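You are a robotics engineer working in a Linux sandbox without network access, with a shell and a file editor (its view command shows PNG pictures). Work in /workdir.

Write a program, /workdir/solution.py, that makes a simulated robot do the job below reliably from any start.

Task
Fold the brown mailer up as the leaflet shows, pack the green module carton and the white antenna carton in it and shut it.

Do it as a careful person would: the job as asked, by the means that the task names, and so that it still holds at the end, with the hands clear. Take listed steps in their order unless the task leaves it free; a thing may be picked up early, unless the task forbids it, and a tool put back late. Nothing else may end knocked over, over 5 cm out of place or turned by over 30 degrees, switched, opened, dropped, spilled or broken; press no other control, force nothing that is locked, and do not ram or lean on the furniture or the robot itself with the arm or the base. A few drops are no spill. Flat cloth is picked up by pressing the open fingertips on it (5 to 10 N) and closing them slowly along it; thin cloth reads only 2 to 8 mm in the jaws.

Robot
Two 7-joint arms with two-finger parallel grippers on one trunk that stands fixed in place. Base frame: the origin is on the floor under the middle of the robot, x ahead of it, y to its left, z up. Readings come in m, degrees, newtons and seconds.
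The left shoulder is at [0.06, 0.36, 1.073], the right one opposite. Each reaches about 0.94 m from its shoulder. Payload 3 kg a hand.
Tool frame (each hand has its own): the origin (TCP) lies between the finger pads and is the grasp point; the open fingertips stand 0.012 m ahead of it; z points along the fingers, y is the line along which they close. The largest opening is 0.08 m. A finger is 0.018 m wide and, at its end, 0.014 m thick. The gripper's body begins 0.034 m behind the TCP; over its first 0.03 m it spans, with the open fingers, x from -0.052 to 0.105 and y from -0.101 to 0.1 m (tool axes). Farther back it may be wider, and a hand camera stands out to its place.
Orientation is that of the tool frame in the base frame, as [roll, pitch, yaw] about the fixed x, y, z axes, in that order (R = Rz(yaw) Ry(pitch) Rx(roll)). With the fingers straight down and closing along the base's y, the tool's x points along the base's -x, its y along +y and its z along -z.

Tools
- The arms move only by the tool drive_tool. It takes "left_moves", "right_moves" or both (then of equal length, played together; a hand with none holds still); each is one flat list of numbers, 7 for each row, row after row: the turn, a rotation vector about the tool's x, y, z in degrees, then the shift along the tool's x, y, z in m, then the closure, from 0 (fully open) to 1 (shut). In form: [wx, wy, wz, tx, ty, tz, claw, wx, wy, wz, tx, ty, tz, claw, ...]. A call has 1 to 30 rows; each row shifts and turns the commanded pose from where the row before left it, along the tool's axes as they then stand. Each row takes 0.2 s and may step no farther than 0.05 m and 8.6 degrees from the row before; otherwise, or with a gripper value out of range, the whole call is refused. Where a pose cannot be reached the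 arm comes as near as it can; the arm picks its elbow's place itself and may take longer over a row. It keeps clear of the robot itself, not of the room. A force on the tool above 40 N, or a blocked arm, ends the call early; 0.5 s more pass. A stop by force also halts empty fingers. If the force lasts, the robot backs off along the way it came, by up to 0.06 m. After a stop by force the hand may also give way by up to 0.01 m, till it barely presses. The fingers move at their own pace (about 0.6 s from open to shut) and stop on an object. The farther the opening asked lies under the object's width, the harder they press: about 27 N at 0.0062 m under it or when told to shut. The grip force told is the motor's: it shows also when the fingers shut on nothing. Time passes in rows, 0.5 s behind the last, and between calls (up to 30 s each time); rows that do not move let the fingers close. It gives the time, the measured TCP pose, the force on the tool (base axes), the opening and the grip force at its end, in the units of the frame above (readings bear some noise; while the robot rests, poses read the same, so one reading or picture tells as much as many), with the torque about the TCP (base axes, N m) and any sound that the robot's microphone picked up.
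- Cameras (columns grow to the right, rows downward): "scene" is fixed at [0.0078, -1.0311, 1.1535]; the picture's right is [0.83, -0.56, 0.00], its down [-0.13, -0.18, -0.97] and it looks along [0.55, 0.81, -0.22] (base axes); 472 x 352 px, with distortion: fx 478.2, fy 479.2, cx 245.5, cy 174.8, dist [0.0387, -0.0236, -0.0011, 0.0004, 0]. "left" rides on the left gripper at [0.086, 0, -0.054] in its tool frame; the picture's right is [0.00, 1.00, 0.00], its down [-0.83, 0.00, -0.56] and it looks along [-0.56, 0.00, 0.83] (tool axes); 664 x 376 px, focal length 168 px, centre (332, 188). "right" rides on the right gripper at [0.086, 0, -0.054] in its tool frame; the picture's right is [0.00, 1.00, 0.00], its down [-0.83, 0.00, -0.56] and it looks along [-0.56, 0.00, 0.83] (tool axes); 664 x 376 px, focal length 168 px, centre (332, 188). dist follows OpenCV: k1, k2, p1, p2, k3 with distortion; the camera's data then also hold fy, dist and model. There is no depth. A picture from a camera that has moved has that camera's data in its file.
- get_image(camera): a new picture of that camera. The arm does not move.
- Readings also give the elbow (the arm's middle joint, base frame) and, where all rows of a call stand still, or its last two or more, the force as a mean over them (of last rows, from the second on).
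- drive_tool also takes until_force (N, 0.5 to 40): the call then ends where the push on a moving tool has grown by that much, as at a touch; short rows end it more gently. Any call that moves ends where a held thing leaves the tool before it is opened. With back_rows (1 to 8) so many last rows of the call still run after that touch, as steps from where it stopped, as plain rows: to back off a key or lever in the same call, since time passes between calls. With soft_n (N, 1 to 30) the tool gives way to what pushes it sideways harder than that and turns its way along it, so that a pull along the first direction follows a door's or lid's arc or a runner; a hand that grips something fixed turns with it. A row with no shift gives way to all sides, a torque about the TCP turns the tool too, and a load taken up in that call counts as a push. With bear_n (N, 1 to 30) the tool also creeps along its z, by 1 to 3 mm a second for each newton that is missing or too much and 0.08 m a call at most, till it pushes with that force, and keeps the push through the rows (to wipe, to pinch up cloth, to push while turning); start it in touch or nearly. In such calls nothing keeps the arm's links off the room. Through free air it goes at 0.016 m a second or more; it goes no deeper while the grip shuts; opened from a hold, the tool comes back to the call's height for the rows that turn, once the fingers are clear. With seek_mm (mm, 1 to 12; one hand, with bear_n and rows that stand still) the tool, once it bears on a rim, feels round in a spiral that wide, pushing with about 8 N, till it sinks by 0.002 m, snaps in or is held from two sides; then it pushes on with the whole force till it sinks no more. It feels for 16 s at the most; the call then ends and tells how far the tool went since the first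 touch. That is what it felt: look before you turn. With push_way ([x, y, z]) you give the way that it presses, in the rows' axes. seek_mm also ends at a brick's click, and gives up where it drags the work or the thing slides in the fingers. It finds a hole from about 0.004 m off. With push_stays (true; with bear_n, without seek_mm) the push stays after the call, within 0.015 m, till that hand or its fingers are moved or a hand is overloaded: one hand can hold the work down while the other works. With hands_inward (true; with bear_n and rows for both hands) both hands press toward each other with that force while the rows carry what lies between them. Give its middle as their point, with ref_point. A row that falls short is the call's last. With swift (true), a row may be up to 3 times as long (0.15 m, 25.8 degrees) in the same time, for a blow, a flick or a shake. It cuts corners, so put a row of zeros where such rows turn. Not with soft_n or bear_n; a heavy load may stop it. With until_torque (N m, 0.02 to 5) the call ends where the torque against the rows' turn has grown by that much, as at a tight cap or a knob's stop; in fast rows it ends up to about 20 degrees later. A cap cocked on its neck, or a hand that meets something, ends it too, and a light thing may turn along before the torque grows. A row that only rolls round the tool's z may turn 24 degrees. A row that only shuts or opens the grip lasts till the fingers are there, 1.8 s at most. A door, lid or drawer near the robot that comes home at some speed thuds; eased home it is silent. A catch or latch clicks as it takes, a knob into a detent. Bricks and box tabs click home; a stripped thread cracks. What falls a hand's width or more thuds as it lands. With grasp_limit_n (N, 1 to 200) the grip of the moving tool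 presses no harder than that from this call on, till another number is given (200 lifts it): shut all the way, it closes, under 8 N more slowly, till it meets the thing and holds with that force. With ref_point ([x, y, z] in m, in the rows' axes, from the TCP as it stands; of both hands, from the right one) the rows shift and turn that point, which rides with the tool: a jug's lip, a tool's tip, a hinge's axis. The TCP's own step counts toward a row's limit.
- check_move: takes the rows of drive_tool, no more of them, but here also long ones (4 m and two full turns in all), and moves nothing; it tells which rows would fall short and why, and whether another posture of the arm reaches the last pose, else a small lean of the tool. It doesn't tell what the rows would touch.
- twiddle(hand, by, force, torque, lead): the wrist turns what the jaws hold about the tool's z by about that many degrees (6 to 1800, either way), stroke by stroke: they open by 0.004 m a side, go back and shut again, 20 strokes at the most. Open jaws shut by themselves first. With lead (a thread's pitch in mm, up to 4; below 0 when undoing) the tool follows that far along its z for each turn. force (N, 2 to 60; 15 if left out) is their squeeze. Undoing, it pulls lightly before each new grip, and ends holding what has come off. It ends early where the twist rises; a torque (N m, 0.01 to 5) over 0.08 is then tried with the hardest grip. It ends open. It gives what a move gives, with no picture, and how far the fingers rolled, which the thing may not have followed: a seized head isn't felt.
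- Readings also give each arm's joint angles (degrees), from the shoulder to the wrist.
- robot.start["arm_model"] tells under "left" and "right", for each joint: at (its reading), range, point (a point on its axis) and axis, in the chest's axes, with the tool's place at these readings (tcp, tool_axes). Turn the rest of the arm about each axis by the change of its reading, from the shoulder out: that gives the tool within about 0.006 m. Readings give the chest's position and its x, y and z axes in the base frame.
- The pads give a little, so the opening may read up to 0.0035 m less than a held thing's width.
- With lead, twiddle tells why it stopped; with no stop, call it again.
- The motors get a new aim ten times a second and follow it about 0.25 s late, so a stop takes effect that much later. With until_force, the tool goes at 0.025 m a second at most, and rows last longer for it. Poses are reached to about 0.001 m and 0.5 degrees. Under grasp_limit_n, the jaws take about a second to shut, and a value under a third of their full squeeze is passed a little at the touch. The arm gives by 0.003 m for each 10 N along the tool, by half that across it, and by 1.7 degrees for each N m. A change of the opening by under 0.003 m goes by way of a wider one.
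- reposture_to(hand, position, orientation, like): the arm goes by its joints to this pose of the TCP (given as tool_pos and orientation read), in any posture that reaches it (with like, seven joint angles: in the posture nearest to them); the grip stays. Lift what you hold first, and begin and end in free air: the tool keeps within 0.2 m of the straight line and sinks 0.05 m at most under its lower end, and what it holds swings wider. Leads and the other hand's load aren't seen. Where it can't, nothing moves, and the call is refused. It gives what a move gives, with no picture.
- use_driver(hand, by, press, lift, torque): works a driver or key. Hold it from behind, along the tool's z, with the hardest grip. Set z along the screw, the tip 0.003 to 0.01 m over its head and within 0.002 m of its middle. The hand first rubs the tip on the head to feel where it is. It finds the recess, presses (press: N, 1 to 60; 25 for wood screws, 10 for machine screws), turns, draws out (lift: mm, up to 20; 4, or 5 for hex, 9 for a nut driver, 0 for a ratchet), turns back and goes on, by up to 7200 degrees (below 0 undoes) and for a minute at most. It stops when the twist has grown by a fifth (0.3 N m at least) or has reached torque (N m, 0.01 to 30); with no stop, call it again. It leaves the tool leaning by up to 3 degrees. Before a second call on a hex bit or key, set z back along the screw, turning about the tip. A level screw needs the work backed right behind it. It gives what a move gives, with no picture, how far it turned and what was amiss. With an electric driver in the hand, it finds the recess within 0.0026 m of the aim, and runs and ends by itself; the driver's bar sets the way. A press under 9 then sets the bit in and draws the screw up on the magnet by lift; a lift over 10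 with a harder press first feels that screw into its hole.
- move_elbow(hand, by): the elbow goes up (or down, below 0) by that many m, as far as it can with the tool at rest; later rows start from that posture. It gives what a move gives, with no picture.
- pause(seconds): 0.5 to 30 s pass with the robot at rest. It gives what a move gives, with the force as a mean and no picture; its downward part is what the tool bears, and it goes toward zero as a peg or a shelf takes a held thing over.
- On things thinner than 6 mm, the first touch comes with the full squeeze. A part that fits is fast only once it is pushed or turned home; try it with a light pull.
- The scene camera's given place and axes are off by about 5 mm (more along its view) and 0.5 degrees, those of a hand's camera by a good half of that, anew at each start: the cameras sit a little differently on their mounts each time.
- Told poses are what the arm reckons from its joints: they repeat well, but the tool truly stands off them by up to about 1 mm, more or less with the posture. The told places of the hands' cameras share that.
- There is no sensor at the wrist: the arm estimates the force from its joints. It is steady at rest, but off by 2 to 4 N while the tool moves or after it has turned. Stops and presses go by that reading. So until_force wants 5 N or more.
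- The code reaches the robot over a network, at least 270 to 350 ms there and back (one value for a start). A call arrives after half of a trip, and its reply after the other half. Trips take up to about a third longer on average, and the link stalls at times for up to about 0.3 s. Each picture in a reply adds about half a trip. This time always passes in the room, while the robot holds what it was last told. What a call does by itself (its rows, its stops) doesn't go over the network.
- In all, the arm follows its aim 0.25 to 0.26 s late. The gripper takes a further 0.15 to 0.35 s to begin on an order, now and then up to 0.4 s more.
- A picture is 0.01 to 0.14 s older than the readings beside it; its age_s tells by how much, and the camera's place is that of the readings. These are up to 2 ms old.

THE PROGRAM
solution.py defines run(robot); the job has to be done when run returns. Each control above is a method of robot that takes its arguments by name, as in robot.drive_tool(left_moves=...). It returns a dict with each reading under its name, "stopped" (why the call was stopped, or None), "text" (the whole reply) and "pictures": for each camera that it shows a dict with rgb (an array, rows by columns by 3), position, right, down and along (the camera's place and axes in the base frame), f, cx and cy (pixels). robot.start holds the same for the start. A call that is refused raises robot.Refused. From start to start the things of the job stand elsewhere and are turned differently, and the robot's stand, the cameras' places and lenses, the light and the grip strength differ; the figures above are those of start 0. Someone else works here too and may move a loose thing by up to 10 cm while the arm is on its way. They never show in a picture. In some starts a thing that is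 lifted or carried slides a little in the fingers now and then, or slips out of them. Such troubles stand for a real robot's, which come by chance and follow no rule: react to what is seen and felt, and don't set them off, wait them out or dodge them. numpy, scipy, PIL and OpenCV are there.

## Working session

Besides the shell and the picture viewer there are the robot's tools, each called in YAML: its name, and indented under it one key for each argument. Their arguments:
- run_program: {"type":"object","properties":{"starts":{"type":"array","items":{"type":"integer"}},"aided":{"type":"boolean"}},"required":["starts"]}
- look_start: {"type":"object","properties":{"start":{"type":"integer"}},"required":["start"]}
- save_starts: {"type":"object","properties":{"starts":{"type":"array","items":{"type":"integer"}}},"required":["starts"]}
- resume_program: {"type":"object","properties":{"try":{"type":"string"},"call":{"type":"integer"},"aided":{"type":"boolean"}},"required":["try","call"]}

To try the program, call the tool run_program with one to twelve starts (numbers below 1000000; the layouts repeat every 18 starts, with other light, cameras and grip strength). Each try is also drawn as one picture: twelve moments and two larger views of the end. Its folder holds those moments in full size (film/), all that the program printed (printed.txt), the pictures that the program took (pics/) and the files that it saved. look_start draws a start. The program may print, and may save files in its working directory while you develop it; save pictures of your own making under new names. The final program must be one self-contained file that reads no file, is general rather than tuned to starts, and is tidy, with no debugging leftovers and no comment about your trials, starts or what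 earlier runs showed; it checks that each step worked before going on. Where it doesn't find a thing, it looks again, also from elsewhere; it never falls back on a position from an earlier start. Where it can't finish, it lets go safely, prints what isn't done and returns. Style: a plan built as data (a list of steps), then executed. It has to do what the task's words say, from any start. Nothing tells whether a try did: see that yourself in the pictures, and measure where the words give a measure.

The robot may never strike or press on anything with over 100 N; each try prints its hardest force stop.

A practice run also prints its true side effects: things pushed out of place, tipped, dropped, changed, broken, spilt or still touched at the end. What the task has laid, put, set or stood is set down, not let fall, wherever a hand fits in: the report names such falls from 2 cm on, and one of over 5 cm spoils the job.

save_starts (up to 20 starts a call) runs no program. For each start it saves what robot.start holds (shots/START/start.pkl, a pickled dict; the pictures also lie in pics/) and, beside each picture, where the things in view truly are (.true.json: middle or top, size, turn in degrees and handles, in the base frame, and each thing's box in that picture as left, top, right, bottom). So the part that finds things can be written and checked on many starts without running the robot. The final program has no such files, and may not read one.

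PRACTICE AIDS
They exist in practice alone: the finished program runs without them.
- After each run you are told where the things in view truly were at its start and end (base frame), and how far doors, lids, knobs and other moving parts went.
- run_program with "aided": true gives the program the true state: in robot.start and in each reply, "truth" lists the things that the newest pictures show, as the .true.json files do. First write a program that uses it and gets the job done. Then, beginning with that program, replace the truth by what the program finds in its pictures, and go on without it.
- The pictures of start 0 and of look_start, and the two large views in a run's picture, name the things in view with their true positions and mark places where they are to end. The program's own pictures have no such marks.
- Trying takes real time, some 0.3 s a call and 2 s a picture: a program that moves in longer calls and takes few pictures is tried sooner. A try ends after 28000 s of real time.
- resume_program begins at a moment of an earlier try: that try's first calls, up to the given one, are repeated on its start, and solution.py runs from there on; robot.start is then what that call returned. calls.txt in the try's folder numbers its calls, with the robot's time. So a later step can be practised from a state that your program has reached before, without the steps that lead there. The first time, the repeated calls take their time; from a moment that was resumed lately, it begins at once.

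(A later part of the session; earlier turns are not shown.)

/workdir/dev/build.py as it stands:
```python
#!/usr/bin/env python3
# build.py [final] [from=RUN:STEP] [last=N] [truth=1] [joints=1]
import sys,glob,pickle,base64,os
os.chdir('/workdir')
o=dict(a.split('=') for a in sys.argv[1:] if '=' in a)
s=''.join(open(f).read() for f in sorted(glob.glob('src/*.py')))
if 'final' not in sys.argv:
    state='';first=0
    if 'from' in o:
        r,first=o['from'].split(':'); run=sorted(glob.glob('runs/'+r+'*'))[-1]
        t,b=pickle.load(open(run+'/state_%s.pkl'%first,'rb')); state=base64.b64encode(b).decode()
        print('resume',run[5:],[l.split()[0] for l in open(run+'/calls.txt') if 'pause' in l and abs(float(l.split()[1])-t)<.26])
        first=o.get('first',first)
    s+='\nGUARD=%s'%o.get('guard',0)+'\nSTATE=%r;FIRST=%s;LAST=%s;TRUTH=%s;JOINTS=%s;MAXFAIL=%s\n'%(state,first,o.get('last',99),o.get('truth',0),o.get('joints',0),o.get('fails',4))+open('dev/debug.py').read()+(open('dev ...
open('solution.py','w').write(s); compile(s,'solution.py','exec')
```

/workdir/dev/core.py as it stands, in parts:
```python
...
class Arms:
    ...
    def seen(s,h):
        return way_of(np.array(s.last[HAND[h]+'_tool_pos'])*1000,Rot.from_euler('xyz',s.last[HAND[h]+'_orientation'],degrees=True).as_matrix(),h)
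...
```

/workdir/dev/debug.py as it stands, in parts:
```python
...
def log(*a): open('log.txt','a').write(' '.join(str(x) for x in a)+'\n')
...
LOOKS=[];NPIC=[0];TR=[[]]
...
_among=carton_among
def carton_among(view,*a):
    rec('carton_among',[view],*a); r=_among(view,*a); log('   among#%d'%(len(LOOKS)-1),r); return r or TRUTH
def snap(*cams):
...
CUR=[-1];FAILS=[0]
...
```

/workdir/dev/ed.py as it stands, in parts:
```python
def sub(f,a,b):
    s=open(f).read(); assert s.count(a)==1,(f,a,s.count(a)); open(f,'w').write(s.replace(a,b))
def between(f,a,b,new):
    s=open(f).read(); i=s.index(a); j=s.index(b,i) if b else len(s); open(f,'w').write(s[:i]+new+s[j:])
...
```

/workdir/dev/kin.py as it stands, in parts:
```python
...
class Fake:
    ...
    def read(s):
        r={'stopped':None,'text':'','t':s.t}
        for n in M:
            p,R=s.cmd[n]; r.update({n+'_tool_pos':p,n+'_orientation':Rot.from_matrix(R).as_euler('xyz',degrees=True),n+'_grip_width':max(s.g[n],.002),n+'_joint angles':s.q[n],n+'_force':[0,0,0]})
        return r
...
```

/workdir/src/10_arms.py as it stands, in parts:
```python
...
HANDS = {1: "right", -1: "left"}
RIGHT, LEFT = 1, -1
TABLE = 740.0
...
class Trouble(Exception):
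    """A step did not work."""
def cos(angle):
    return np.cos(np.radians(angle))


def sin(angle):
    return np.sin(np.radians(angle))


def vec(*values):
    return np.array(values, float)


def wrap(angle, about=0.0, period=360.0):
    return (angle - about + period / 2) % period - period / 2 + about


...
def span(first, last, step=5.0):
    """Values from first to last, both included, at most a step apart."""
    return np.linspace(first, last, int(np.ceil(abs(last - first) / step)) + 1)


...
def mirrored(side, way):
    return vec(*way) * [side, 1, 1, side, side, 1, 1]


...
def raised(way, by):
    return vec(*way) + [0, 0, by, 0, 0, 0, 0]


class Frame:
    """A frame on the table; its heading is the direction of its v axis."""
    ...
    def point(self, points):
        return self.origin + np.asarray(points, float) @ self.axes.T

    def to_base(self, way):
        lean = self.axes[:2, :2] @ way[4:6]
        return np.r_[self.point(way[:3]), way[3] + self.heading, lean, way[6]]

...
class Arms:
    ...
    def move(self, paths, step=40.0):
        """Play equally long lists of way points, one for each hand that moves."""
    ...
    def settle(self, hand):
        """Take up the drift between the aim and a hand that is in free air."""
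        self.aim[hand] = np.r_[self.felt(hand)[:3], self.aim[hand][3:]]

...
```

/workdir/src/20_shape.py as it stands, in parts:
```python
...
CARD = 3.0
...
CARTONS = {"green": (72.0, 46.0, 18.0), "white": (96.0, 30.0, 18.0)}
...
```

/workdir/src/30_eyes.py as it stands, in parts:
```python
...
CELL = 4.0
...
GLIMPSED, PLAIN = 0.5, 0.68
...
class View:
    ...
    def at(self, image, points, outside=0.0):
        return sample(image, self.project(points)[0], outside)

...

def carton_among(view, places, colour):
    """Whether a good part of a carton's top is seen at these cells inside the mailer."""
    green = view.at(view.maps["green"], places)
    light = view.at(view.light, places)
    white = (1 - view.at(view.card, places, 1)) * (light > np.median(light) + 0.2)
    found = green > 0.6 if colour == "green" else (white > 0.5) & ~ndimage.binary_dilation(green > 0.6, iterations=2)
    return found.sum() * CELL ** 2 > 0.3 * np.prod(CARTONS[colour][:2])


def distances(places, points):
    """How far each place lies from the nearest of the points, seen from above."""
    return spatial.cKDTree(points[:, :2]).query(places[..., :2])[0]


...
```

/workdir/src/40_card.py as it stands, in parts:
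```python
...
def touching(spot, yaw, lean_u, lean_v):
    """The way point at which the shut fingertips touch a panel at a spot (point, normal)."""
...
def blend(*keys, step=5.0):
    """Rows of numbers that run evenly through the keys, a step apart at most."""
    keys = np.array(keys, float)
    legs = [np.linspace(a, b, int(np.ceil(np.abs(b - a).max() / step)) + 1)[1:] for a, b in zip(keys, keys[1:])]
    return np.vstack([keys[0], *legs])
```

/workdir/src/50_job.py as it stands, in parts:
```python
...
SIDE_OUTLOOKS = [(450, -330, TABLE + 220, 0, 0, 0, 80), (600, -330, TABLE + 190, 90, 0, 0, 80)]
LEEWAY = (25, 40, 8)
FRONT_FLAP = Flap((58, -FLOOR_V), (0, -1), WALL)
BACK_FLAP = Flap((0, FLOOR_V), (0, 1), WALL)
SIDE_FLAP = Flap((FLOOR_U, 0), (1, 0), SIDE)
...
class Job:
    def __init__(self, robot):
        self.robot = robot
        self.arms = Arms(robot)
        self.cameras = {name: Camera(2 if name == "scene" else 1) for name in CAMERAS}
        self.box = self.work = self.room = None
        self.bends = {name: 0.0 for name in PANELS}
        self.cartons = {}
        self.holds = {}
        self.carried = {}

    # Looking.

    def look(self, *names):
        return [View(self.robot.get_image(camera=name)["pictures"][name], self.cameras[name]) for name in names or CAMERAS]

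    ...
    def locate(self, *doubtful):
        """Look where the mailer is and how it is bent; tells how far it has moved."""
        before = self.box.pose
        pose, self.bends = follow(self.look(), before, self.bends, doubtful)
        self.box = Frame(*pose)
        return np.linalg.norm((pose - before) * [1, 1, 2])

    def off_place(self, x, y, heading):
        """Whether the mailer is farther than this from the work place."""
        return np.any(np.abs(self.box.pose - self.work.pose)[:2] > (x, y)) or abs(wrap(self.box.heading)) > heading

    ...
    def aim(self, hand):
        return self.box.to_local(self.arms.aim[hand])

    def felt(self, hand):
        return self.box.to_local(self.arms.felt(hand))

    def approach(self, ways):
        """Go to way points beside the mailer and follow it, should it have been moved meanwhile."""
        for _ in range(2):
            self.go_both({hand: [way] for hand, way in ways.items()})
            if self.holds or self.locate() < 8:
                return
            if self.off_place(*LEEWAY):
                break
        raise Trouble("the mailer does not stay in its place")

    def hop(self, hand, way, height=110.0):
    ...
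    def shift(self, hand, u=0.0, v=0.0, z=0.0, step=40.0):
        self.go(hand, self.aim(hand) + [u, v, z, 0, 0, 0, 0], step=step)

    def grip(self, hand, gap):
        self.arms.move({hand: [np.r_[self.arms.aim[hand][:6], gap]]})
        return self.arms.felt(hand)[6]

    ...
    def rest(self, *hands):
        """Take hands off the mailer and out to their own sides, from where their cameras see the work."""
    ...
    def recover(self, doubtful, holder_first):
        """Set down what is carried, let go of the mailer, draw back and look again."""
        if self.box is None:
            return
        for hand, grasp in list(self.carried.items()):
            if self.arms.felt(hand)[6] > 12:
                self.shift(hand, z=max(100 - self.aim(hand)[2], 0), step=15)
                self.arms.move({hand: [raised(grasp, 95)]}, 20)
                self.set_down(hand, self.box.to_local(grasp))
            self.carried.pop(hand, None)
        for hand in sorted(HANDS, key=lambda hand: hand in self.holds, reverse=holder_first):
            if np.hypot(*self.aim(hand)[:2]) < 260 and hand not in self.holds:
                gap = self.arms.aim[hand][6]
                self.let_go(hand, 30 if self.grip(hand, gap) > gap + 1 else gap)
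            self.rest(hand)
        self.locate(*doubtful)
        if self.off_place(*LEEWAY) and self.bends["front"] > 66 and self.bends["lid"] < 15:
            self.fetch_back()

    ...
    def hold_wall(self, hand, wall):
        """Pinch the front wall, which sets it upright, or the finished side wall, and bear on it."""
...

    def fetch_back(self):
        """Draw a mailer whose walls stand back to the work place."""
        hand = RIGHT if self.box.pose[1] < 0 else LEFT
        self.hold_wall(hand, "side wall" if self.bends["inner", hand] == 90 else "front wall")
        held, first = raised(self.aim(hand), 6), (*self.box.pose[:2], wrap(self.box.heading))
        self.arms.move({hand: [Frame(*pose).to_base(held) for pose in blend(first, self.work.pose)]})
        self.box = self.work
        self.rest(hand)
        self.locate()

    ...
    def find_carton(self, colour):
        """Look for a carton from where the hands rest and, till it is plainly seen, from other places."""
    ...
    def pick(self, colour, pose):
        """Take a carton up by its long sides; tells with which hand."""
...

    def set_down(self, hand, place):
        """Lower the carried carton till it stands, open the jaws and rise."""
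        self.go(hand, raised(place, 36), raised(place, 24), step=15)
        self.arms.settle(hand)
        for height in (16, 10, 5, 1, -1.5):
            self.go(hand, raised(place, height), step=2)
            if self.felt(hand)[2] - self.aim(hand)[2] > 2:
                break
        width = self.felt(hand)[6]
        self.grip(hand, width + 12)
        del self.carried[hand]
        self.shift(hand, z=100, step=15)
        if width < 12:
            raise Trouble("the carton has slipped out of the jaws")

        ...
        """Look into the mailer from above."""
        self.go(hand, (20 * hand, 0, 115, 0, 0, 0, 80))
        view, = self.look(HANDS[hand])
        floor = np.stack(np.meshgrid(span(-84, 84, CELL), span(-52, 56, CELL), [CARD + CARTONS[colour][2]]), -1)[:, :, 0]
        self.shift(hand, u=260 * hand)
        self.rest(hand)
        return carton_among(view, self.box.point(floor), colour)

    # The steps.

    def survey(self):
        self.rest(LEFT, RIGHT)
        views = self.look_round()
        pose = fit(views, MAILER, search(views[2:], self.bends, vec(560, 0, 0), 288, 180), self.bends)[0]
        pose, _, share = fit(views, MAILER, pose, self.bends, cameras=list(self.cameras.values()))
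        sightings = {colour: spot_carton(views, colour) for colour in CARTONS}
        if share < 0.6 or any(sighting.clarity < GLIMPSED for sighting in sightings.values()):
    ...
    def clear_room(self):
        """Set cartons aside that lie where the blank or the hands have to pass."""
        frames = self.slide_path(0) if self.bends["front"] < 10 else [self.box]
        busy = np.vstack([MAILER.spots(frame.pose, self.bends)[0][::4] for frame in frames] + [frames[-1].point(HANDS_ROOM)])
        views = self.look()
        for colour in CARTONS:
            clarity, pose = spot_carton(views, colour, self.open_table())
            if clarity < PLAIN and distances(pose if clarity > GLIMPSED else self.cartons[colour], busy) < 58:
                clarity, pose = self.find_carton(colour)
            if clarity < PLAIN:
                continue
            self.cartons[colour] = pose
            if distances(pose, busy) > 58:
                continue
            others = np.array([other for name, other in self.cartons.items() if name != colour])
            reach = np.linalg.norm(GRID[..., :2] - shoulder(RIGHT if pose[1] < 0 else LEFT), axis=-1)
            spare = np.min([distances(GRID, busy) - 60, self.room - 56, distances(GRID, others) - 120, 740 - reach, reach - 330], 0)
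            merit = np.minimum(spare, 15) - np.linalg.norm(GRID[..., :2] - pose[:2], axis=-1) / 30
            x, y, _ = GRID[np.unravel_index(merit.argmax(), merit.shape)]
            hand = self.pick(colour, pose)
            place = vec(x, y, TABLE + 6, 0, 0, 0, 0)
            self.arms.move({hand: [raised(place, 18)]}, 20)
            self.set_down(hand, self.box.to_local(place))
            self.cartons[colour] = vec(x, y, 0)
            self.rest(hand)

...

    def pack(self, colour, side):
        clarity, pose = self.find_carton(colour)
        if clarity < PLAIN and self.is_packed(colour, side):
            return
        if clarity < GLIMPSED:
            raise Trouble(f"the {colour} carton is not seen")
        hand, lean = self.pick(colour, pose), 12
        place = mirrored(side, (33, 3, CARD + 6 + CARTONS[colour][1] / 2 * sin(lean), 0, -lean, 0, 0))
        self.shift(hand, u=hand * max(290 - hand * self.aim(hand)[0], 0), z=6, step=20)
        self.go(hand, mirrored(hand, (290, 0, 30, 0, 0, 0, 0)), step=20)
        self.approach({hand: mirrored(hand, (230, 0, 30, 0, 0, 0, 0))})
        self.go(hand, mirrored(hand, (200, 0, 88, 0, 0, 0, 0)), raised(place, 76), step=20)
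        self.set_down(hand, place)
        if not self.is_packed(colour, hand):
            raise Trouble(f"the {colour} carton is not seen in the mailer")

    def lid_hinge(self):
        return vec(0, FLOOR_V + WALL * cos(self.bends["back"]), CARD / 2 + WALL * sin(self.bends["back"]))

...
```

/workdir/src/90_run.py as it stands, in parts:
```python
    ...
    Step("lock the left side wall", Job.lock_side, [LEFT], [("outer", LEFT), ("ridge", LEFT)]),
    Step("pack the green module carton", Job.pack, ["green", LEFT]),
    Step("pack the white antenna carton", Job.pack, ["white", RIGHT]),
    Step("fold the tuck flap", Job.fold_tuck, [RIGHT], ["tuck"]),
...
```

View /workdir/pics/m.png

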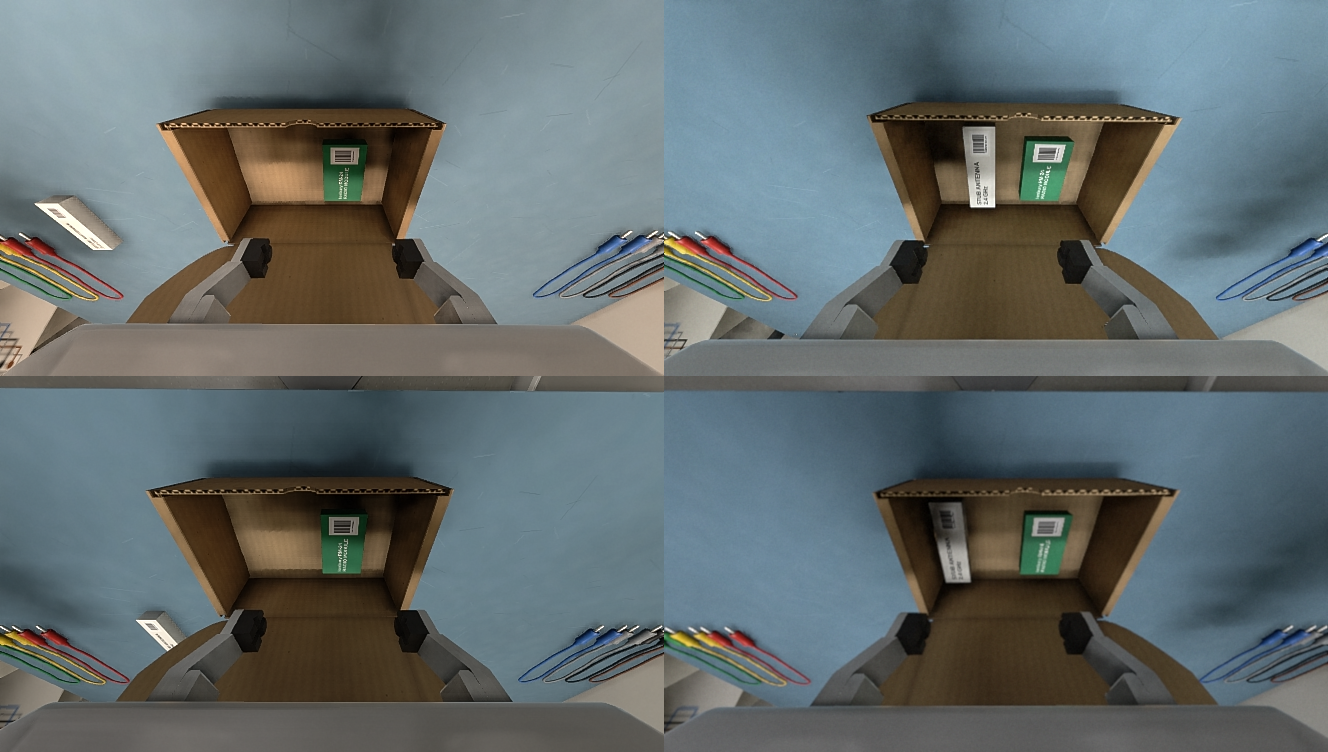

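```bash
cd /workdir && cat > /tmp/e.py <<'E'
exec(open('dev/ed.py').read())
between(E,'def carton_among','def distances','''def carton_among(view, places, colour):
    """At which of these cells inside the mailer a carton's top is seen."""
    green = view.at(view.maps["green"], places) > 0.6
    light = view.at(view.light, places)
    white = (view.at(view.card, places, 1) < 0.5) & (light > np.median(light) + 0.2)
    return green if colour == "green" else white & ~ndimage.binary_dilation(green, iterations=2)


''')
between(J,'    def set_down','    # The steps.','''    def touch_down(self, hand, place):
        """Come down to a way point, but only till the hand bears on something."""
        self.go(hand, raised(place, 36), raised(place, 24), step=15)
        self.arms.settle(hand)
        for height in (16, 10, 5, 1, -1.5):
            self.go(hand, raised(place, height), step=2)
            if self.felt(hand)[2] - self.aim(hand)[2] > 2:
                break

    def set_down(self, hand, place):
        """Lower the carried carton till it stands, open the jaws and rise."""
        self.touch_down(hand, place)
        width = self.felt(hand)[6]
        self.grip(hand, width + 12)
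        del self.carried[hand]
        self.shift(hand, z=100, step=15)
        if width < 12:
            raise Trouble("the carton has slipped out of the jaws")

    def drag(self, top, u, lean):
        """Draw a carton away from a side wall, to this far from the middle, with a fingertip on its top."""
        hand = RIGHT if top[0] > 0 else LEFT
        way = touching((top - [0, 0, 1], vec(0, 0, 1)), 0, lean * hand, 0)
        self.go(hand, mirrored(hand, (280, 0, 115, 0, 0, 0, 0)), raised(way, 90))
        self.touch_down(hand, way)
        self.shift(hand, u=u * hand - top[0], v=max(-top[1], 0), step=5)
        self.shift(hand, z=90, step=15)
        self.leave(hand)

    def leave(self, hand):
        """Go out to the side, past the lid's spread wing, and rest."""
        self.shift(hand, u=280 * hand - self.aim(hand)[0])
        self.rest(hand)

    def look_inside(self, colour, hand):
        """The middle of a carton's top in the mailer, or None if it is not seen there."""
        length, width, height = CARTONS[colour]
        floor = np.stack(np.meshgrid(span(-84, 84, CELL), span(-52, 56, CELL), [CARD + height]), -1)[:, :, 0]
        self.go(hand, (20 * hand, 0, 115, 0, 0, 0, 80))
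        top = floor[carton_among(*self.look(HANDS[hand]), self.box.point(floor), colour)]
        self.leave(hand)
        return top.mean(0) if len(top) * CELL ** 2 > 0.3 * length * width else None

    def put_in(self, colour, pose):
        """Carry a carton round the wing and over the side wall into the mailer's free half; tells with which hand."""
        _, width, height = CARTONS[colour]
        top = (vec(*pose[:2], TABLE + height) - self.box.origin) @ self.box.axes
        if np.all(np.abs(top[:2]) < (215, 100)):
            self.drag(top, 260, 18)
            pose = np.r_[self.box.point((260 * np.sign(top[0]), max(top[1], 0), 0))[:2], pose[2]]
        hand, lean = self.pick(colour, pose), 12
        place = mirrored(self.free_half, (BERTH, 3, CARD + 6 + width / 2 * sin(lean), 0, -lean, 0, 0))
        self.shift(hand, u=hand * max(290 - hand * self.aim(hand)[0], 0), z=6, step=20)
        self.go(hand, mirrored(hand, (290, 0, 30, 0, 0, 0, 0)), step=20)
        self.approach({hand: mirrored(hand, (230, 0, 30, 0, 0, 0, 0))})
        self.go(hand, mirrored(hand, (200, 0, 88, 0, 0, 0, 0)), raised(place, 76), step=20)
        self.set_down(hand, place)
        return hand

''')
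between(J,'    def pack(','    def lid_hinge','''    def pack(self, colour):
        """Put a carton in, unless it is there, and see that it lies clear of where the wings come down."""
        clarity, pose = self.find_carton(colour)
        top = self.look_inside(colour, self.free_half) if clarity < PLAIN else None
        if top is None and clarity > GLIMPSED:
            top = self.look_inside(colour, self.put_in(colour, pose))
        for _ in range(3):
            if top is not None and abs(top[0]) + CARTONS[colour][1] / 2 > 66:
                self.drag(top, BERTH, -12)
                self.locate()
                top = self.look_inside(colour, self.free_half)
        if top is None:
            raise Trouble(f"the {colour} carton is not seen in the mailer")
        self.free_half = RIGHT if top[0] < 0 else LEFT

''')
sub(J,'LEEWAY = (25, 40, 8)\n','LEEWAY = (25, 40, 8)\nBERTH = 33\n')
sub(J,'        self.carried = {}\n','        self.carried = {}\n        self.free_half = LEFT\n')
sub(R,'["green", LEFT]','["green"]'); sub(R,'["white", RIGHT]','["white"]')
sub(D,"log('   among#%d'%(len(LOOKS)-1),r); return r or TRUTH","log('   among#%d'%(len(LOOKS)-1),r.sum()>55,r.sum(),((a[0][r]-JOB.box.origin)@JOB.box.axes).mean(0) if r.any() else ''); return r")
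E
python3 /tmp/e.py && cat dev/ed.py && cat > dev/exp.py <<'E'

ATTEMPTS=20
DROPS={16:[150,112,60],17:[125,106,99,92,68]}
_go=Job.go
def go(s,hand,*ways,step=40.):
    if CUR[0] in DROPS and DROPS[CUR[0]] and len(ways)==2 and abs(ways[0][0])==200 and ways[0][2]==88:
        u=DROPS[CUR[0]].pop(0)*hand; a,b=ways; w=a+(b-a)*(u-a[0])/(b[0]-a[0]); _go(s,hand,a,w,step=step)
        log('DROP',u); s.grip(hand,s.felt(hand)[6]+6); s.grip(hand,0); raise Trouble('dropped')
    _go(s,hand,*ways,step=step)
Job.go=go
E
python3 dev/build.py from=070_start31:16 fails=14 exp
```

```text
def sub(f,a,b):
    s=open(f).read(); assert s.count(a)==1,(f,a,s.count(a)); open(f,'w').write(s.replace(a,b))
def between(f,a,b,new):
    s=open(f).read(); i=s.index(a); j=s.index(b,i) if b else len(s); open(f,'w').write(s[:i]+new+s[j:])
A,S,E,C,J,R=['/workdir/src/%s.py'%n for n in ('10_arms','20_shape','30_eyes','40_card','50_job','90_run')]; D='/workdir/dev/debug.py'
resume 070_start31 ['287']
```

resume_program:
  try: "070_start31"
  call: 287
  aided: true

```text
start 31: the program ran to its end; ended at 1388 s after 415 calls; force stops 3, the hardest at 40 N; side effects: trial module was dropped, not set down; green module carton was let fall 8 cm into its place; picture: runs/071_start31/film.png
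truly, at the start (base frame, m): brown mailer middle [0.489, 0.06, 0.741], turned -98.0 degrees; green module carton middle [0.572, 0.392, 0.749], turned -149.0 degrees; brown mailer inside top [0.493, 0.06, 0.743], turned -98.0 degrees; white antenna carton middle [0.644, -0.159, 0.749], turned 165.0 degrees; brown mailer right back ear middle [0.563, -0.074, 0.741], turned to 0.0 degrees (shut 90.0, open 0.0); brown mailer right lid wing middle [0.657, -0.076, 0.741], turned to 0.0 degrees (shut 90.0, open 0.0); brown mailer left inner wall middle [0.518, 0.257, 0.741], turned to 0.0 degrees (shut 90.0, open 0.0); brown mailer left wall top middle [0.513, 0.223, 0.741], turned to 0.0 degrees (shut 90.0, open 0.0); brown mailer right inner wall middle [0.461, -0.137, 0.741], turned to 0.0 degrees (shut 90.0, open 0.0); brown mailer left back ear middle [0.598, 0.168, 0.741], turned to 0.0 degrees (shut 90.0, open 0.0); brown mailer right wall top middle [0.466, -0.103, 0.741], turned to 0.0 degrees (shut 90.0, open 0.0); brown mailer left outer wall middle [0.508, 0.189, 0.741], turned to 0.0 degrees (shut 90.0, open 0.0); brown mailer right outer wall middle [0.471, -0.069, 0.741], turned to 0.0 degrees (shut 90.0, open 0.0); brown mailer left lid wing middle [0.689, 0.143, 0.741], turned to 0.0 degrees (shut 90.0, open 0.0); blue test plug middle [0.659, 0.505, 0.746], turned 90.0 degrees; brown mailer lid middle [0.672, 0.034, 0.741], turned to -0.0 degrees (shut 90.0, open 0.0)
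truly, at the end (base frame, m): brown mailer middle [0.469, 0.023, 0.741], turned -90.0 degrees; green module carton middle [0.472, 0.184, 0.749], turned 179.0 degrees; white antenna carton middle [0.648, -0.239, 0.749], turned 180.0 degrees; brown mailer left outer wall middle [0.468, 0.121, 0.773], turned to 89.6 degrees (shut 90.0, open 0.0); brown mailer left wall top middle [0.469, 0.118, 0.805], turned to 88.9 degrees (shut 90.0, open 0.0); brown mailer left inner wall middle [0.469, 0.114, 0.774], turned to 90.4 degrees (shut 90.0, open 0.0); brown mailer left lid wing middle [0.538, 0.134, 0.865], turned to 0.5 degrees (shut 90.0, open 0.0); brown mailer right lid wing middle [0.54, -0.087, 0.865], turned to -1.1 degrees (shut 90.0, open 0.0); red test plug middle [0.659, -0.45, 0.746], turned 90.0 degrees; brown mailer back wall middle [0.533, 0.023, 0.773], turned to 86.4 degrees (shut 90.0, open 0.0); brown mailer front wall middle [0.408, 0.022, 0.773], turned to 89.6 degrees (shut 90.0, open 0.0); brown mailer lid middle [0.539, 0.023, 0.864], turned to -0.1 degrees (shut 90.0, open 0.0); brown mailer right wall top middle [0.47, -0.073, 0.805], turned to 89.4 degrees (shut 90.0, open 0.0); red test plug middle [0.659, -0.49, 0.746], turned 90.0 degrees; brown mailer right outer wall middle [0.47, -0.076, 0.773], turned to 89.5 degrees (shut 90.0, open 0.0); yellow test plug middle [0.659, -0.51, 0.746], turned 90.0 degrees
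truly, parts that move: brown mailer right back ear turns from 90 (shut) to 0 (open) degrees: 0 at the start, -43.9 to 171.9 on the way, 89.5 at the end; brown mailer right lid wing turns from 90 (shut) to 0 (open) degrees: 0 at the start, -1.5 to 5.8 on the way, -1.1 at the end; brown mailer left inner wall turns from 90 (shut) to 0 (open) degrees: 0 at the start, 0 to 109.3 on the way, 90.4 at the end; brown mailer left wall top turns from 90 (shut) to 0 (open) degrees: 0 at the start, -0.6 to 98.9 on the way, 88.9 at the end; brown mailer right inner wall turns from 90 (shut) to 0 (open) degrees: 0 at the start, 0 to 109.7 on the way, 89.9 at the end; brown mailer left back ear turns from 90 (shut) to 0 (open) degrees: 0 at the start, -43.9 to 172 on the way, 89.7 at the end; brown mailer right wall top turns from 90 (shut) to 0 (open) degrees: 0 at the start, -0.5 to 99 on the way, 89.4 at the end; brown mailer left outer wall turns from 90 (shut) to 0 (open) degrees: 0 at the start, -2.9 to 90.6 on the way, 89.6 at the end
Trouble in 'pack the green module carton': dropped
Trouble in 'pack the green module carton': the green carton is not under the hand
Trouble in 'pack the green module carton': the green carton is not under the hand
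Trouble in 'pack the green module carton': the green carton is not under the hand
Trouble in 'pack the green module carton': stopped in row 4 (left hand): the force on the tool passed its limit at 40 N (the readings are from after the stop); the commanded pose is now the measured one
Trouble in 'pack the green module carton': the green carton is not under the hand
Trouble in 'pack the green module carton': the green carton is not under the hand
Trouble in 'pack the green module carton': the green carton is not under the hand
Trouble in 'pack the green module carton': the green carton is not under the hand
Trouble in 'pack the green module carton': the green carton is not under the hand
Trouble in 'pack the green module carton': the green carton is not under the hand
Trouble in 'pack the green module carton': stopped in row 4 (left hand): the force on the tool passed its limit at 40 N (the readings are from after the stop); the commanded pose is now the measured one
Trouble in 'pack the green module carton': stopped in row 4 (left hand): the force on the tool passed its limit at 40 N (the readings are from after the stop); the commanded pose is now the measured one
Trouble in 'pack the green module carton': the green carton is not under the hand
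```

```bash
cd /workdir && head -60 runs/071_start31/log.txt | cut -c1-200
```

```text
STEP 16 pack the green module carton 645.2
   carton#0 green 3 None 0.00 [0.]
650.9 L -307 -17 220 0 0 0 80 | G=(572,392,749,-149,0) W=(648,-239,749,180,0) box=(469,23,741,0,0) liw=90 low=90 lwt=89 riw=90 row=90 rwt=89
   carton#1 green 1 [572.7 391.2  32.8] 0.99 [ 0.7 -0.8  1.8]
655.6 L -276 93 170 -90 -20 0 80 | rbe=90
661.1 L -367 106 106 32 0 0 68 | 
662.5 L -367 106 46 32 0 0 68 | 
   carton#2 green 1 [572.7 391.1  31.5] 0.93 [ 0.7 -0.9  0.5]
665.3 L -367 106 6 31 0 0 68 | 
667.3 L -367 106 6 31 0 0 0 w44.0 | 
668.6 L -367 106 24 31 0 0 0 w44.0 | G=(573,391,767,-149,0)
669.6 L -367 106 30 31 0 0 0 w44.0 | G=(573,392,773,-149,0)
672.2 L -290 0 30 0 0 0 0 w44.0 | G=(468,313,773,-180,0) bw=86 fw=90
673.5 L -230 0 30 0 0 0 0 w44.0 | G=(468,253,772,-180,0)
   see#3 [469.3  21.7   0.1] 0.67 | 
677.6 L -150 1 89 0 4 0 0 w44.0 | G=(470,171,831,180,4)
DROP -150
679.4 L -150 1 89 0 4 0 50 | G=(470,172,749,-180,0)
681.1 L -150 1 89 0 4 0 0 | 
FAIL Trouble('dropped') [[40, 11, -14, 146, -2, 25, 28], [7, 6, -5, 136, 32, 42, -113]]
   snap 11 lfe=90
683.8 L -150 1 89 0 4 0 0 | 
684.9 L -150 1 89 0 4 0 0 | 
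686.4 L -147 1 133 0 4 0 0 | 
690.8 L -278 91 170 -90 -20 0 80 | 
692.5 reposture -1 [ 0.4  0.3  0.2  0.   0.  -0. ] [3, 6, -1, 136, 31, 42, -112]
   see#4 [469.3  22.2   0.4] 0.73 | 
STEP 16 pack the green module carton 695.7
   carton#5 green 3 None 0.00 [0.]
701.3 L -308 -17 220 0 0 0 80 | 
   carton#6 green 1 [470.7 170.2   0. ] 0.99 [ 0.7 -1.8  0. ]
706.2 L -277 93 170 -90 -20 0 80 | 
710.6 L -148 3 111 0 -18 0 0 | 
712.5 L -148 3 45 0 -18 0 0 | 
714.2 L -148 3 37 0 -18 0 0 | 
715.6 L -148 3 31 0 -18 0 0 | 
717.1 L -148 3 26 0 -18 0 0 | 
718.3 L -148 3 22 0 -18 0 0 | 
719.6 L -148 3 20 0 -18 0 0 err [0.2 0.3 2.2] | 
725.0 L -260 3 20 0 -18 0 0 | G=(470,173,749,180,0)
727.1 L -260 3 110 0 -18 0 0 | 
728.1 L -280 3 110 0 -18 0 0 | 
731.8 L -277 93 170 -90 -20 0 80 | 
735.6 L -260 3 106 0 0 0 68 err [ 1.1 -0.1  1.7] | 
737.0 L -260 3 46 0 0 0 68 | 
   carton#7 green 1 None 0.00 [0.]
FAIL Trouble('the green carton is not under the hand') [[9, 14, 1, 152, -1, 14, 12], [7, 6, -5, 136, 32, 42, -113]]
   snap 22 
744.1 L -277 93 170 -90 -20 0 80 | 
   see#8 [469.2  22.1   0.5] 0.72 | 
STEP 16 pack the green module carton 747.2
   carton#9 green 3 None 0.00 [0.]
752.7 L -308 -17 220 0 0 0 80 | 
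   carton#10 green 1 [470.8 170.6  -0.3] 0.99 [ 0.8 -2.4 -0.3]
757.5 L -277 93 170 -90 -20 0 80 | 
762.0 L -148 3 111 0 -18 0 0 err [ 0.7 -0.1  1.8] | 
763.8 L -148 3 45 0 -18 0 0 err [ 0.6 -0.3  1.5] | 
765.7 L -148 3 37 0 -18 0 0 | 
767.1 L -148 3 31 0 -18 0 0 | 
768.6 L -148 3 26 0 -18 0 0 | 
```

```bash
cd /workdir; grep -B3 -A1 "row 4" runs/071_start31/log.txt | cut -c1-220 | head -12
```

```text
873.2 L -150 3 26 0 -18 0 0 | 
874.5 L -150 3 22 0 -18 0 0 | 
875.8 L -150 3 20 0 -18 0 0 err [-0.5 -0.2  2.1] | 
877.4 L -260 3 20 0 -18 0 0 err [96.7  0.5  2.1] | G=(471,175,749,180,0) stopped in row 4 (left hand): the force on the tool passed its limit at 40 N (the readings are from 
FAIL Trouble('stopped in row 4 (left hand): the force on the tool passed its limit at 40 N (the readings are from after the stop); the commanded pose is now the measured one') [[3, 23, 21, 145, 50, 11, -27], [7, 6, -5, 1
   snap 54 
--
1233.8 L -157 3 26 0 -18 0 0 | 
1235.0 L -157 3 22 0 -18 0 0 | 
1236.5 L -157 3 20 0 -18 0 0 err [-0.4  0.4  2.1] | 
1238.2 L -260 3 20 0 -18 0 0 err [89.5  0.2  2.2] |  stopped in row 4 (left hand): the force on the tool passed its limit at 40 N (the readings are from 
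FAIL Trouble('stopped in row 4 (left hand): the force on the tool passed its limit at 40 N (the readings are from after the stop); the commanded pose is now the measured one') [[2, 23, 21, 145, 51, 11, -29], [7, 6, -4, 1
```

```bash
cd /workdir && cat > /tmp/e.py <<'E'
exec(open('dev/ed.py').read())
between(J,'    def drag','        self.touch_down(hand, way)','''    def drag(self, top, u):
        """Draw a carton away from a side wall, to this far from the middle, with the edge of one pad on its top."""
        hand, gap = RIGHT if top[0] > 0 else LEFT, 50
        away = np.sign(u * hand - top[0])
        way = np.r_[top + gap / 2 * vec(away * cos(LEAN), 0, -sin(LEAN)) - [0, 0, 1], 0, away * LEAN, 0, gap]
        self.go(hand, mirrored(hand, (280, 0, 115, 0, 0, 0, gap)), raised(way, 90))
''')
sub(J,'self.drag(top, 260, 18)','self.drag(top, 260)'); sub(J,'self.drag(top, BERTH, -12)','self.drag(top, BERTH)')
sub(J,'hand, lean = self.pick(colour, pose), 12','hand = self.pick(colour, pose)')
sub(J,'width / 2 * sin(lean), 0, -lean,','width / 2 * sin(LEAN), 0, -LEAN,')
sub(J,'BERTH = 33\n',"# Cartons go this far from the middle; leaning by this much, the hand's wide body clears the side wall.\nBERTH, LEAN = 33, 12\n")
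E
python3 /tmp/e.py && python3 dev/build.py from=070_start31:16 fails=10 last=17 exp
```

```text
resume 070_start31 ['287']
```

resume_program:
  try: "070_start31"
  call: 287
  aided: true

```text
start 31: the program ran to its end; ended at 1146 s after 308 calls; force stops 0; side effects: none; picture: runs/072_start31/film.png
truly, at the start (base frame, m): brown mailer middle [0.489, 0.06, 0.741], turned -98.0 degrees; green module carton middle [0.572, 0.392, 0.749], turned -149.0 degrees; brown mailer inside top [0.493, 0.06, 0.743], turned -98.0 degrees; white antenna carton middle [0.644, -0.159, 0.749], turned 165.0 degrees; brown mailer right back ear middle [0.563, -0.074, 0.741], turned to 0.0 degrees (shut 90.0, open 0.0); brown mailer right lid wing middle [0.657, -0.076, 0.741], turned to 0.0 degrees (shut 90.0, open 0.0); brown mailer left inner wall middle [0.518, 0.257, 0.741], turned to 0.0 degrees (shut 90.0, open 0.0); brown mailer left wall top middle [0.513, 0.223, 0.741], turned to 0.0 degrees (shut 90.0, open 0.0); brown mailer right inner wall middle [0.461, -0.137, 0.741], turned to 0.0 degrees (shut 90.0, open 0.0); brown mailer left back ear middle [0.598, 0.168, 0.741], turned to 0.0 degrees (shut 90.0, open 0.0); brown mailer right wall top middle [0.466, -0.103, 0.741], turned to 0.0 degrees (shut 90.0, open 0.0); brown mailer left outer wall middle [0.508, 0.189, 0.741], turned to 0.0 degrees (shut 90.0, open 0.0); brown mailer right outer wall middle [0.471, -0.069, 0.741], turned to 0.0 degrees (shut 90.0, open 0.0); brown mailer left lid wing middle [0.689, 0.143, 0.741], turned to 0.0 degrees (shut 90.0, open 0.0); blue test plug middle [0.659, 0.505, 0.746], turned 90.0 degrees; brown mailer lid middle [0.672, 0.034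, 0.741], turned to -0.0 degrees (shut 90.0, open 0.0)
truly, at the end (base frame, m): brown mailer middle [0.473, 0.025, 0.741], turned -92.0 degrees; green module carton middle [0.471, 0.256, 0.763], turned -179.0 degrees; white antenna carton middle [0.648, -0.239, 0.749], turned 180.0 degrees; brown mailer left outer wall middle [0.477, 0.123, 0.773], turned to 89.5 degrees (shut 90.0, open 0.0); brown mailer left wall top middle [0.477, 0.12, 0.805], turned to 88.9 degrees (shut 90.0, open 0.0); brown mailer left inner wall middle [0.477, 0.116, 0.774], turned to 90.4 degrees (shut 90.0, open 0.0); brown mailer left lid wing middle [0.547, 0.133, 0.865], turned to 0.5 degrees (shut 90.0, open 0.0); brown mailer right lid wing middle [0.54, -0.088, 0.865], turned to -1.1 degrees (shut 90.0, open 0.0); brown mailer front wall middle [0.412, 0.027, 0.773], turned to 89.6 degrees (shut 90.0, open 0.0); brown mailer back wall middle [0.537, 0.023, 0.773], turned to 86.4 degrees (shut 90.0, open 0.0); brown mailer lid middle [0.543, 0.022, 0.864], turned to -0.4 degrees (shut 90.0, open 0.0); red test plug middle [0.659, -0.45, 0.746], turned 90.0 degrees; brown mailer right wall top middle [0.47, -0.07, 0.805], turned to 89.4 degrees (shut 90.0, open 0.0); red test plug middle [0.659, -0.49, 0.746], turned 90.0 degrees; brown mailer right back ear middle [0.506, -0.072, 0.773], turned to 89.5 degrees (shut 90.0, open 0.0); brown mailer tuck flap middle [0.549, 0.022, 0.952], turned to 0.0 degrees (shut 90.0, open 0.0)
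truly, parts that move: brown mailer right back ear turns from 90 (shut) to 0 (open) degrees: 0 at the start, 0 to 89.5 on the way, 89.5 at the end; brown mailer right lid wing turns from 90 (shut) to 0 (open) degrees: 0 at the start, -1.1 to 0 on the way, -1.1 at the end; brown mailer left inner wall turns from 90 (shut) to 0 (open) degrees: 0 at the start, 0 to 90.4 on the way, 90.4 at the end; brown mailer left wall top turns from 90 (shut) to 0 (open) degrees: 0 at the start, 0 to 88.9 on the way, 88.9 at the end; brown mailer right inner wall turns from 90 (shut) to 0 (open) degrees: 0 at the start, 0 to 89.9 on the way, 89.9 at the end; brown mailer left back ear turns from 90 (shut) to 0 (open) degrees: 0 at the start, 0 to 89.6 on the way, 89.6 at the end; brown mailer right wall top turns from 90 (shut) to 0 (open) degrees: 0 at the start, 0 to 89.4 on the way, 89.4 at the end; brown mailer left outer wall turns from 90 (shut) to 0 (open) degrees: 0 at the start, 0 to 89.6 on the way, 89.5 at the end
Trouble in 'pack the green module carton': dropped
Trouble in 'pack the green module carton': the green carton is not under the hand
Trouble in 'pack the green module carton': dropped
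Trouble in 'pack the green module carton': the green carton is not under the hand
Trouble in 'pack the green module carton': the green carton is not under the hand
Trouble in 'pack the green module carton': the green carton is not under the hand
Trouble in 'pack the green module carton': the green carton is not under the hand
Trouble in 'pack the green module carton': the green carton is not under the hand
Trouble in 'pack the green module carton': the green carton is not under the hand
Trouble in 'pack the green module carton': the green carton is not under the hand
```

```bash
cd /workdir && grep -E "G=|W=|box=|DROP|FAIL|among|carton#|STEP" runs/072_start31/log.txt | cut -c1-170 | grep -v -E "w4[0-9]\.|w2[0-9]\."
```

```text
STEP 16 pack the green module carton 645.2
   carton#0 green 3 None 0.00 [0.]
650.9 L -307 -17 220 0 0 0 80 | G=(572,392,749,-149,0) W=(648,-239,749,180,0) box=(469,23,741,0,0) liw=90 low=90 lwt=89 riw=90 row=90 rwt=89
   carton#1 green 1 [572.5 391.1  32.7] 0.99 [ 0.5 -0.9  1.7]
   carton#2 green 1 [572.5 391.1  31.4] 0.96 [ 0.5 -0.9  0.4]
DROP -150
678.3 L -150 1 89 0 4 0 50 | G=(470,173,749,180,0)
FAIL Trouble('dropped') [[39, 11, -13, 146, -2, 25, 28], [7, 6, -5, 136, 32, 42, -113]]
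STEP 16 pack the green module carton 695.2
   carton#5 green 3 None 0.00 [0.]
   carton#6 green 1 [470.  170.9  -0. ] 0.99 [-0.  -2.1 -0. ]
725.5 L -284 2 10 0 -12 0 50 err [0.8 0.4 4.8] | G=(469,257,763,179,47)
727.6 L -284 2 100 0 -12 0 50 | G=(469,242,749,179,0)
   carton#7 green 1 None 0.00 [0.]
FAIL Trouble('the green carton is not under the hand') [[6, 14, 4, 152, -4, 14, 14], [7, 6, -5, 136, 32, 42, -113]]
STEP 16 pack the green module carton 747.9
   carton#9 green 3 [468.6 241.1  -1. ] 0.54 [-0.4 -0.9  0. ]
   carton#10 green 1 [468.9 241.2  -1. ] 0.99 [-0.1 -0.8  0. ]
   carton#11 green 1 [468.6 241.4  -1.1] 0.87 [-0.4 -0.6 -0.1]
DROP -112
FAIL Trouble('dropped') [[25, 13, 5, 141, -13, 30, 41], [7, 6, -5, 136, 32, 42, -113]]
STEP 16 pack the green module carton 795.7
   carton#14 green 3 None 0.00 [0.]
   carton#15 green 1 [472.1 169.7  -0.7] 0.98 [0.]
818.1 L -171 4 13 0 -12 0 50 | G=(472,171,749,179,180)
824.9 L -284 4 10 0 -12 0 50 | G=(471,256,763,-179,90)
   carton#16 green 1 [472.3 247.1  12.4] 0.45 [ 1.3 -8.9 11.4]
FAIL Trouble('the green carton is not under the hand') [[8, 14, 2, 152, -2, 14, 11], [7, 6, -5, 136, 32, 42, -113]]
STEP 16 pack the green module carton 847.3
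   carton#18 green 3 [469.9 241.8   0.7] 0.46 [ -1.1 -14.2  -0.3]
   carton#19 green 1 [474.6 249.2  19.2] 0.53 [ 3.6 -6.8 18.2]
   carton#20 green 1 [469.1 244.   -3.8] 0.68 [ -1.9 -12.   -4.8]
   carton#21 green 1 None 0.00 [0.]
   carton#22 green 1 None 0.00 [0.]
873.7 L -20 0 115 0 0 0 80 err [0.5 1.2 0.1] w78.0 | box=(472,24,741,-1,0)
   among#23 False 0 
   carton#24 green 1 None 0.00 [0.]
FAIL Trouble('the green carton is not under the hand') [[15, 15, 1, 150, -1, 15, 13], [-2, 6, 4, 136, 31, 41, -112]]
STEP 16 pack the green module carton 899.6
   carton#26 green 3 None 0.00 [0.]
   carton#27 green 1 [475.4 248.9  20.5] 0.50 [ 4.4 -7.1 19.5]
   carton#28 green 1 [468.7 243.8  -4. ] 0.69 [ -2.3 -12.2  -5. ]
   carton#29 green 1 [450.6 245.    5.5] 0.37 [-20.4 -11.    4.5]
FAIL Trouble('the green carton is not under the hand') [[8, 15, 6, 150, -7, 14, 17], [-2, 6, 4, 136, 31, 41, -112]]
STEP 16 pack the green module carton 931.7
   carton#31 green 3 None 0.00 [0.]
   carton#32 green 1 [480.9 242.   -0. ] 0.56 [  9.9 -14.   -1. ]
   carton#33 green 1 [468.8 243.1  -2.9] 0.70 [ -2.2 -12.9  -3.9]
   carton#34 green 1 [470.1 268.1   1.1] 0.52 [-0.9 12.1  0.1]
FAIL Trouble('the green carton is not under the hand') [[15, 15, 0, 150, -1, 14, 14], [-2, 6, 4, 136, 31, 41, -112]]
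STEP 16 pack the green module carton 964.8
   carton#36 green 3 None 0.00 [0.]
   carton#37 green 1 [474.2 249.5  19.9] 0.51 [ 3.2 -6.5 18.9]
   carton#38 green 1 [468.9 244.   -4.1] 0.67 [ -2.1 -12.   -5.1]
   carton#39 green 1 [ 646.9 -471.3   87.6] 0.14 [ 175.9 -727.3   86.6]
   carton#40 green 1 None 0.00 [0.]
   among#41 False 1 [ -0. -52.  21.]
   carton#42 green 1 [455.1 267.1  -0.6] 0.44 [-15.9  11.1  -1.6]
FAIL Trouble('the green carton is not under the hand') [[15, 15, 1, 150, -1, 14, 12], [-10, 6, 12, 136, 29, 41, -110]]
STEP 16 pack the green module carton 1017.4
   carton#44 green 3 None 0.00 [0.]
   carton#45 green 1 [470.8 241.8   0.8] 0.61 [ -0.2 -14.2  -0.2]
   carton#46 green 1 [468.6 244.2  -4.1] 0.67 [ -2.4 -11.8  -5.1]
   carton#47 green 1 [ 645.7 -471.6   90.3] 0.14 [ 174.7 -727.6   89.3]
   carton#48 green 1 None 0.00 [0.]
   among#49 False 0 
   carton#50 green 1 [447.7 244.3   6.8] 0.37 [-23.3 -11.7   5.8]
FAIL Trouble('the green carton is not under the hand') [[16, 15, 0, 150, 0, 14, 12], [-2, 6, 4, 136, 30, 41, -111]]
STEP 16 pack the green module carton 1071.2
   carton#52 green 3 None 0.00 [0.]
   carton#53 green 1 [474.1 249.8  18.6] 0.51 [ 3.1 -6.2 17.6]
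   carton#54 green 1 [469.1 244.   -3.9] 0.70 [ -1.9 -12.   -4.9]
   carton#55 green 1 [470.1 267.4   0.8] 0.51 [-0.9 11.4 -0.2]
FAIL Trouble('the green carton is not under the hand') [[10, 15, 5, 150, -6, 14, 17], [-2, 6, 4, 136, 30, 41, -111]]
STEP 16 pack the green module carton 1103.0
   carton#57 green 3 None 0.00 [0.]
   carton#58 green 1 [474.  249.1  18.4] 0.49 [ 3.  -6.9 17.4]
   carton#59 green 1 [468.5 244.2  -4.5] 0.68 [ -2.5 -11.8  -5.5]
   carton#60 green 1 None 0.00 [0.]
   carton#61 green 1 None 0.00 [0.]
   among#62 False 0 
   carton#63 green 1 [449.1 244.4   6.4] 0.36 [-21.9 -11.6   5.4]
FAIL Trouble('the green carton is not under the hand') [[23, 15, -6, 150, 6, 15, 7], [-6, 6, 8, 136, 30, 41, -111]]
```

```bash
cd /workdir && cat > /tmp/e.py <<'E'
exec(open('dev/ed.py').read())
between(J,'    def drag','    def leave','''    def drag(self, top):
        """Draw a packed carton away from the side wall with the edge of one pad on its top."""
        hand, gap = RIGHT if top[0] > 0 else LEFT, 50
        way = mirrored(hand, (abs(top[0]) + 5 - gap / 2, top[1], top[2] - 1 - gap / 2 * sin(LEAN), 0, -LEAN, 0, gap))
        self.go(hand, mirrored(hand, (280, 0, 115, 0, 0, 0, gap)), raised(way, 90))
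        self.touch_down(hand, way)
        self.shift(hand, u=BERTH * hand - top[0], step=5)
        self.shift(hand, z=100, step=15)
        self.leave(hand)

''')
between(J,'        _, width, height = CARTONS[colour]\n        top = (vec','        place = mirrored(self.free_half','''        u, v, _ = (vec(*pose[:2], TABLE) - self.box.origin) @ self.box.axes
        if abs(u) < 205 and abs(v) < 100:
            self.draw_mailer(Frame(self.work.pose[0], 115 * np.sign(u), 0))
        hand, width = self.pick(colour, pose), CARTONS[colour][1]
''')
sub(J,'self.drag(top, BERTH)','self.drag(top)')
between(J,'    def fetch_back','        self.rest(hand)\n        self.locate()\n\n    # Handling','''    def draw_mailer(self, goal):
        """Move a mailer whose walls stand to another place."""
        hand = RIGHT if self.box.pose[1] + goal.pose[1] < 0 else LEFT
        self.hold_wall(hand, "side wall" if self.bends["inner", hand] == 90 else "front wall")
        held, first = raised(self.aim(hand), 6), (*self.box.pose[:2], wrap(self.box.heading))
        self.arms.move({hand: [Frame(*pose).to_base(held) for pose in blend(first, goal.pose)]})
        self.box = goal
''')
sub(J,'self.fetch_back()','self.draw_mailer(self.work)')
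sub(J,'''        self.free_half = RIGHT if top[0] < 0 else LEFT
''','''        if self.off_place(*LEEWAY):
            self.draw_mailer(self.work)
        self.free_half = RIGHT if top[0] < 0 else LEFT
''')
E
python3 /tmp/e.py && python3 dev/build.py from=070_start31:16 fails=10 exp
```

```text
resume 070_start31 ['287']
```

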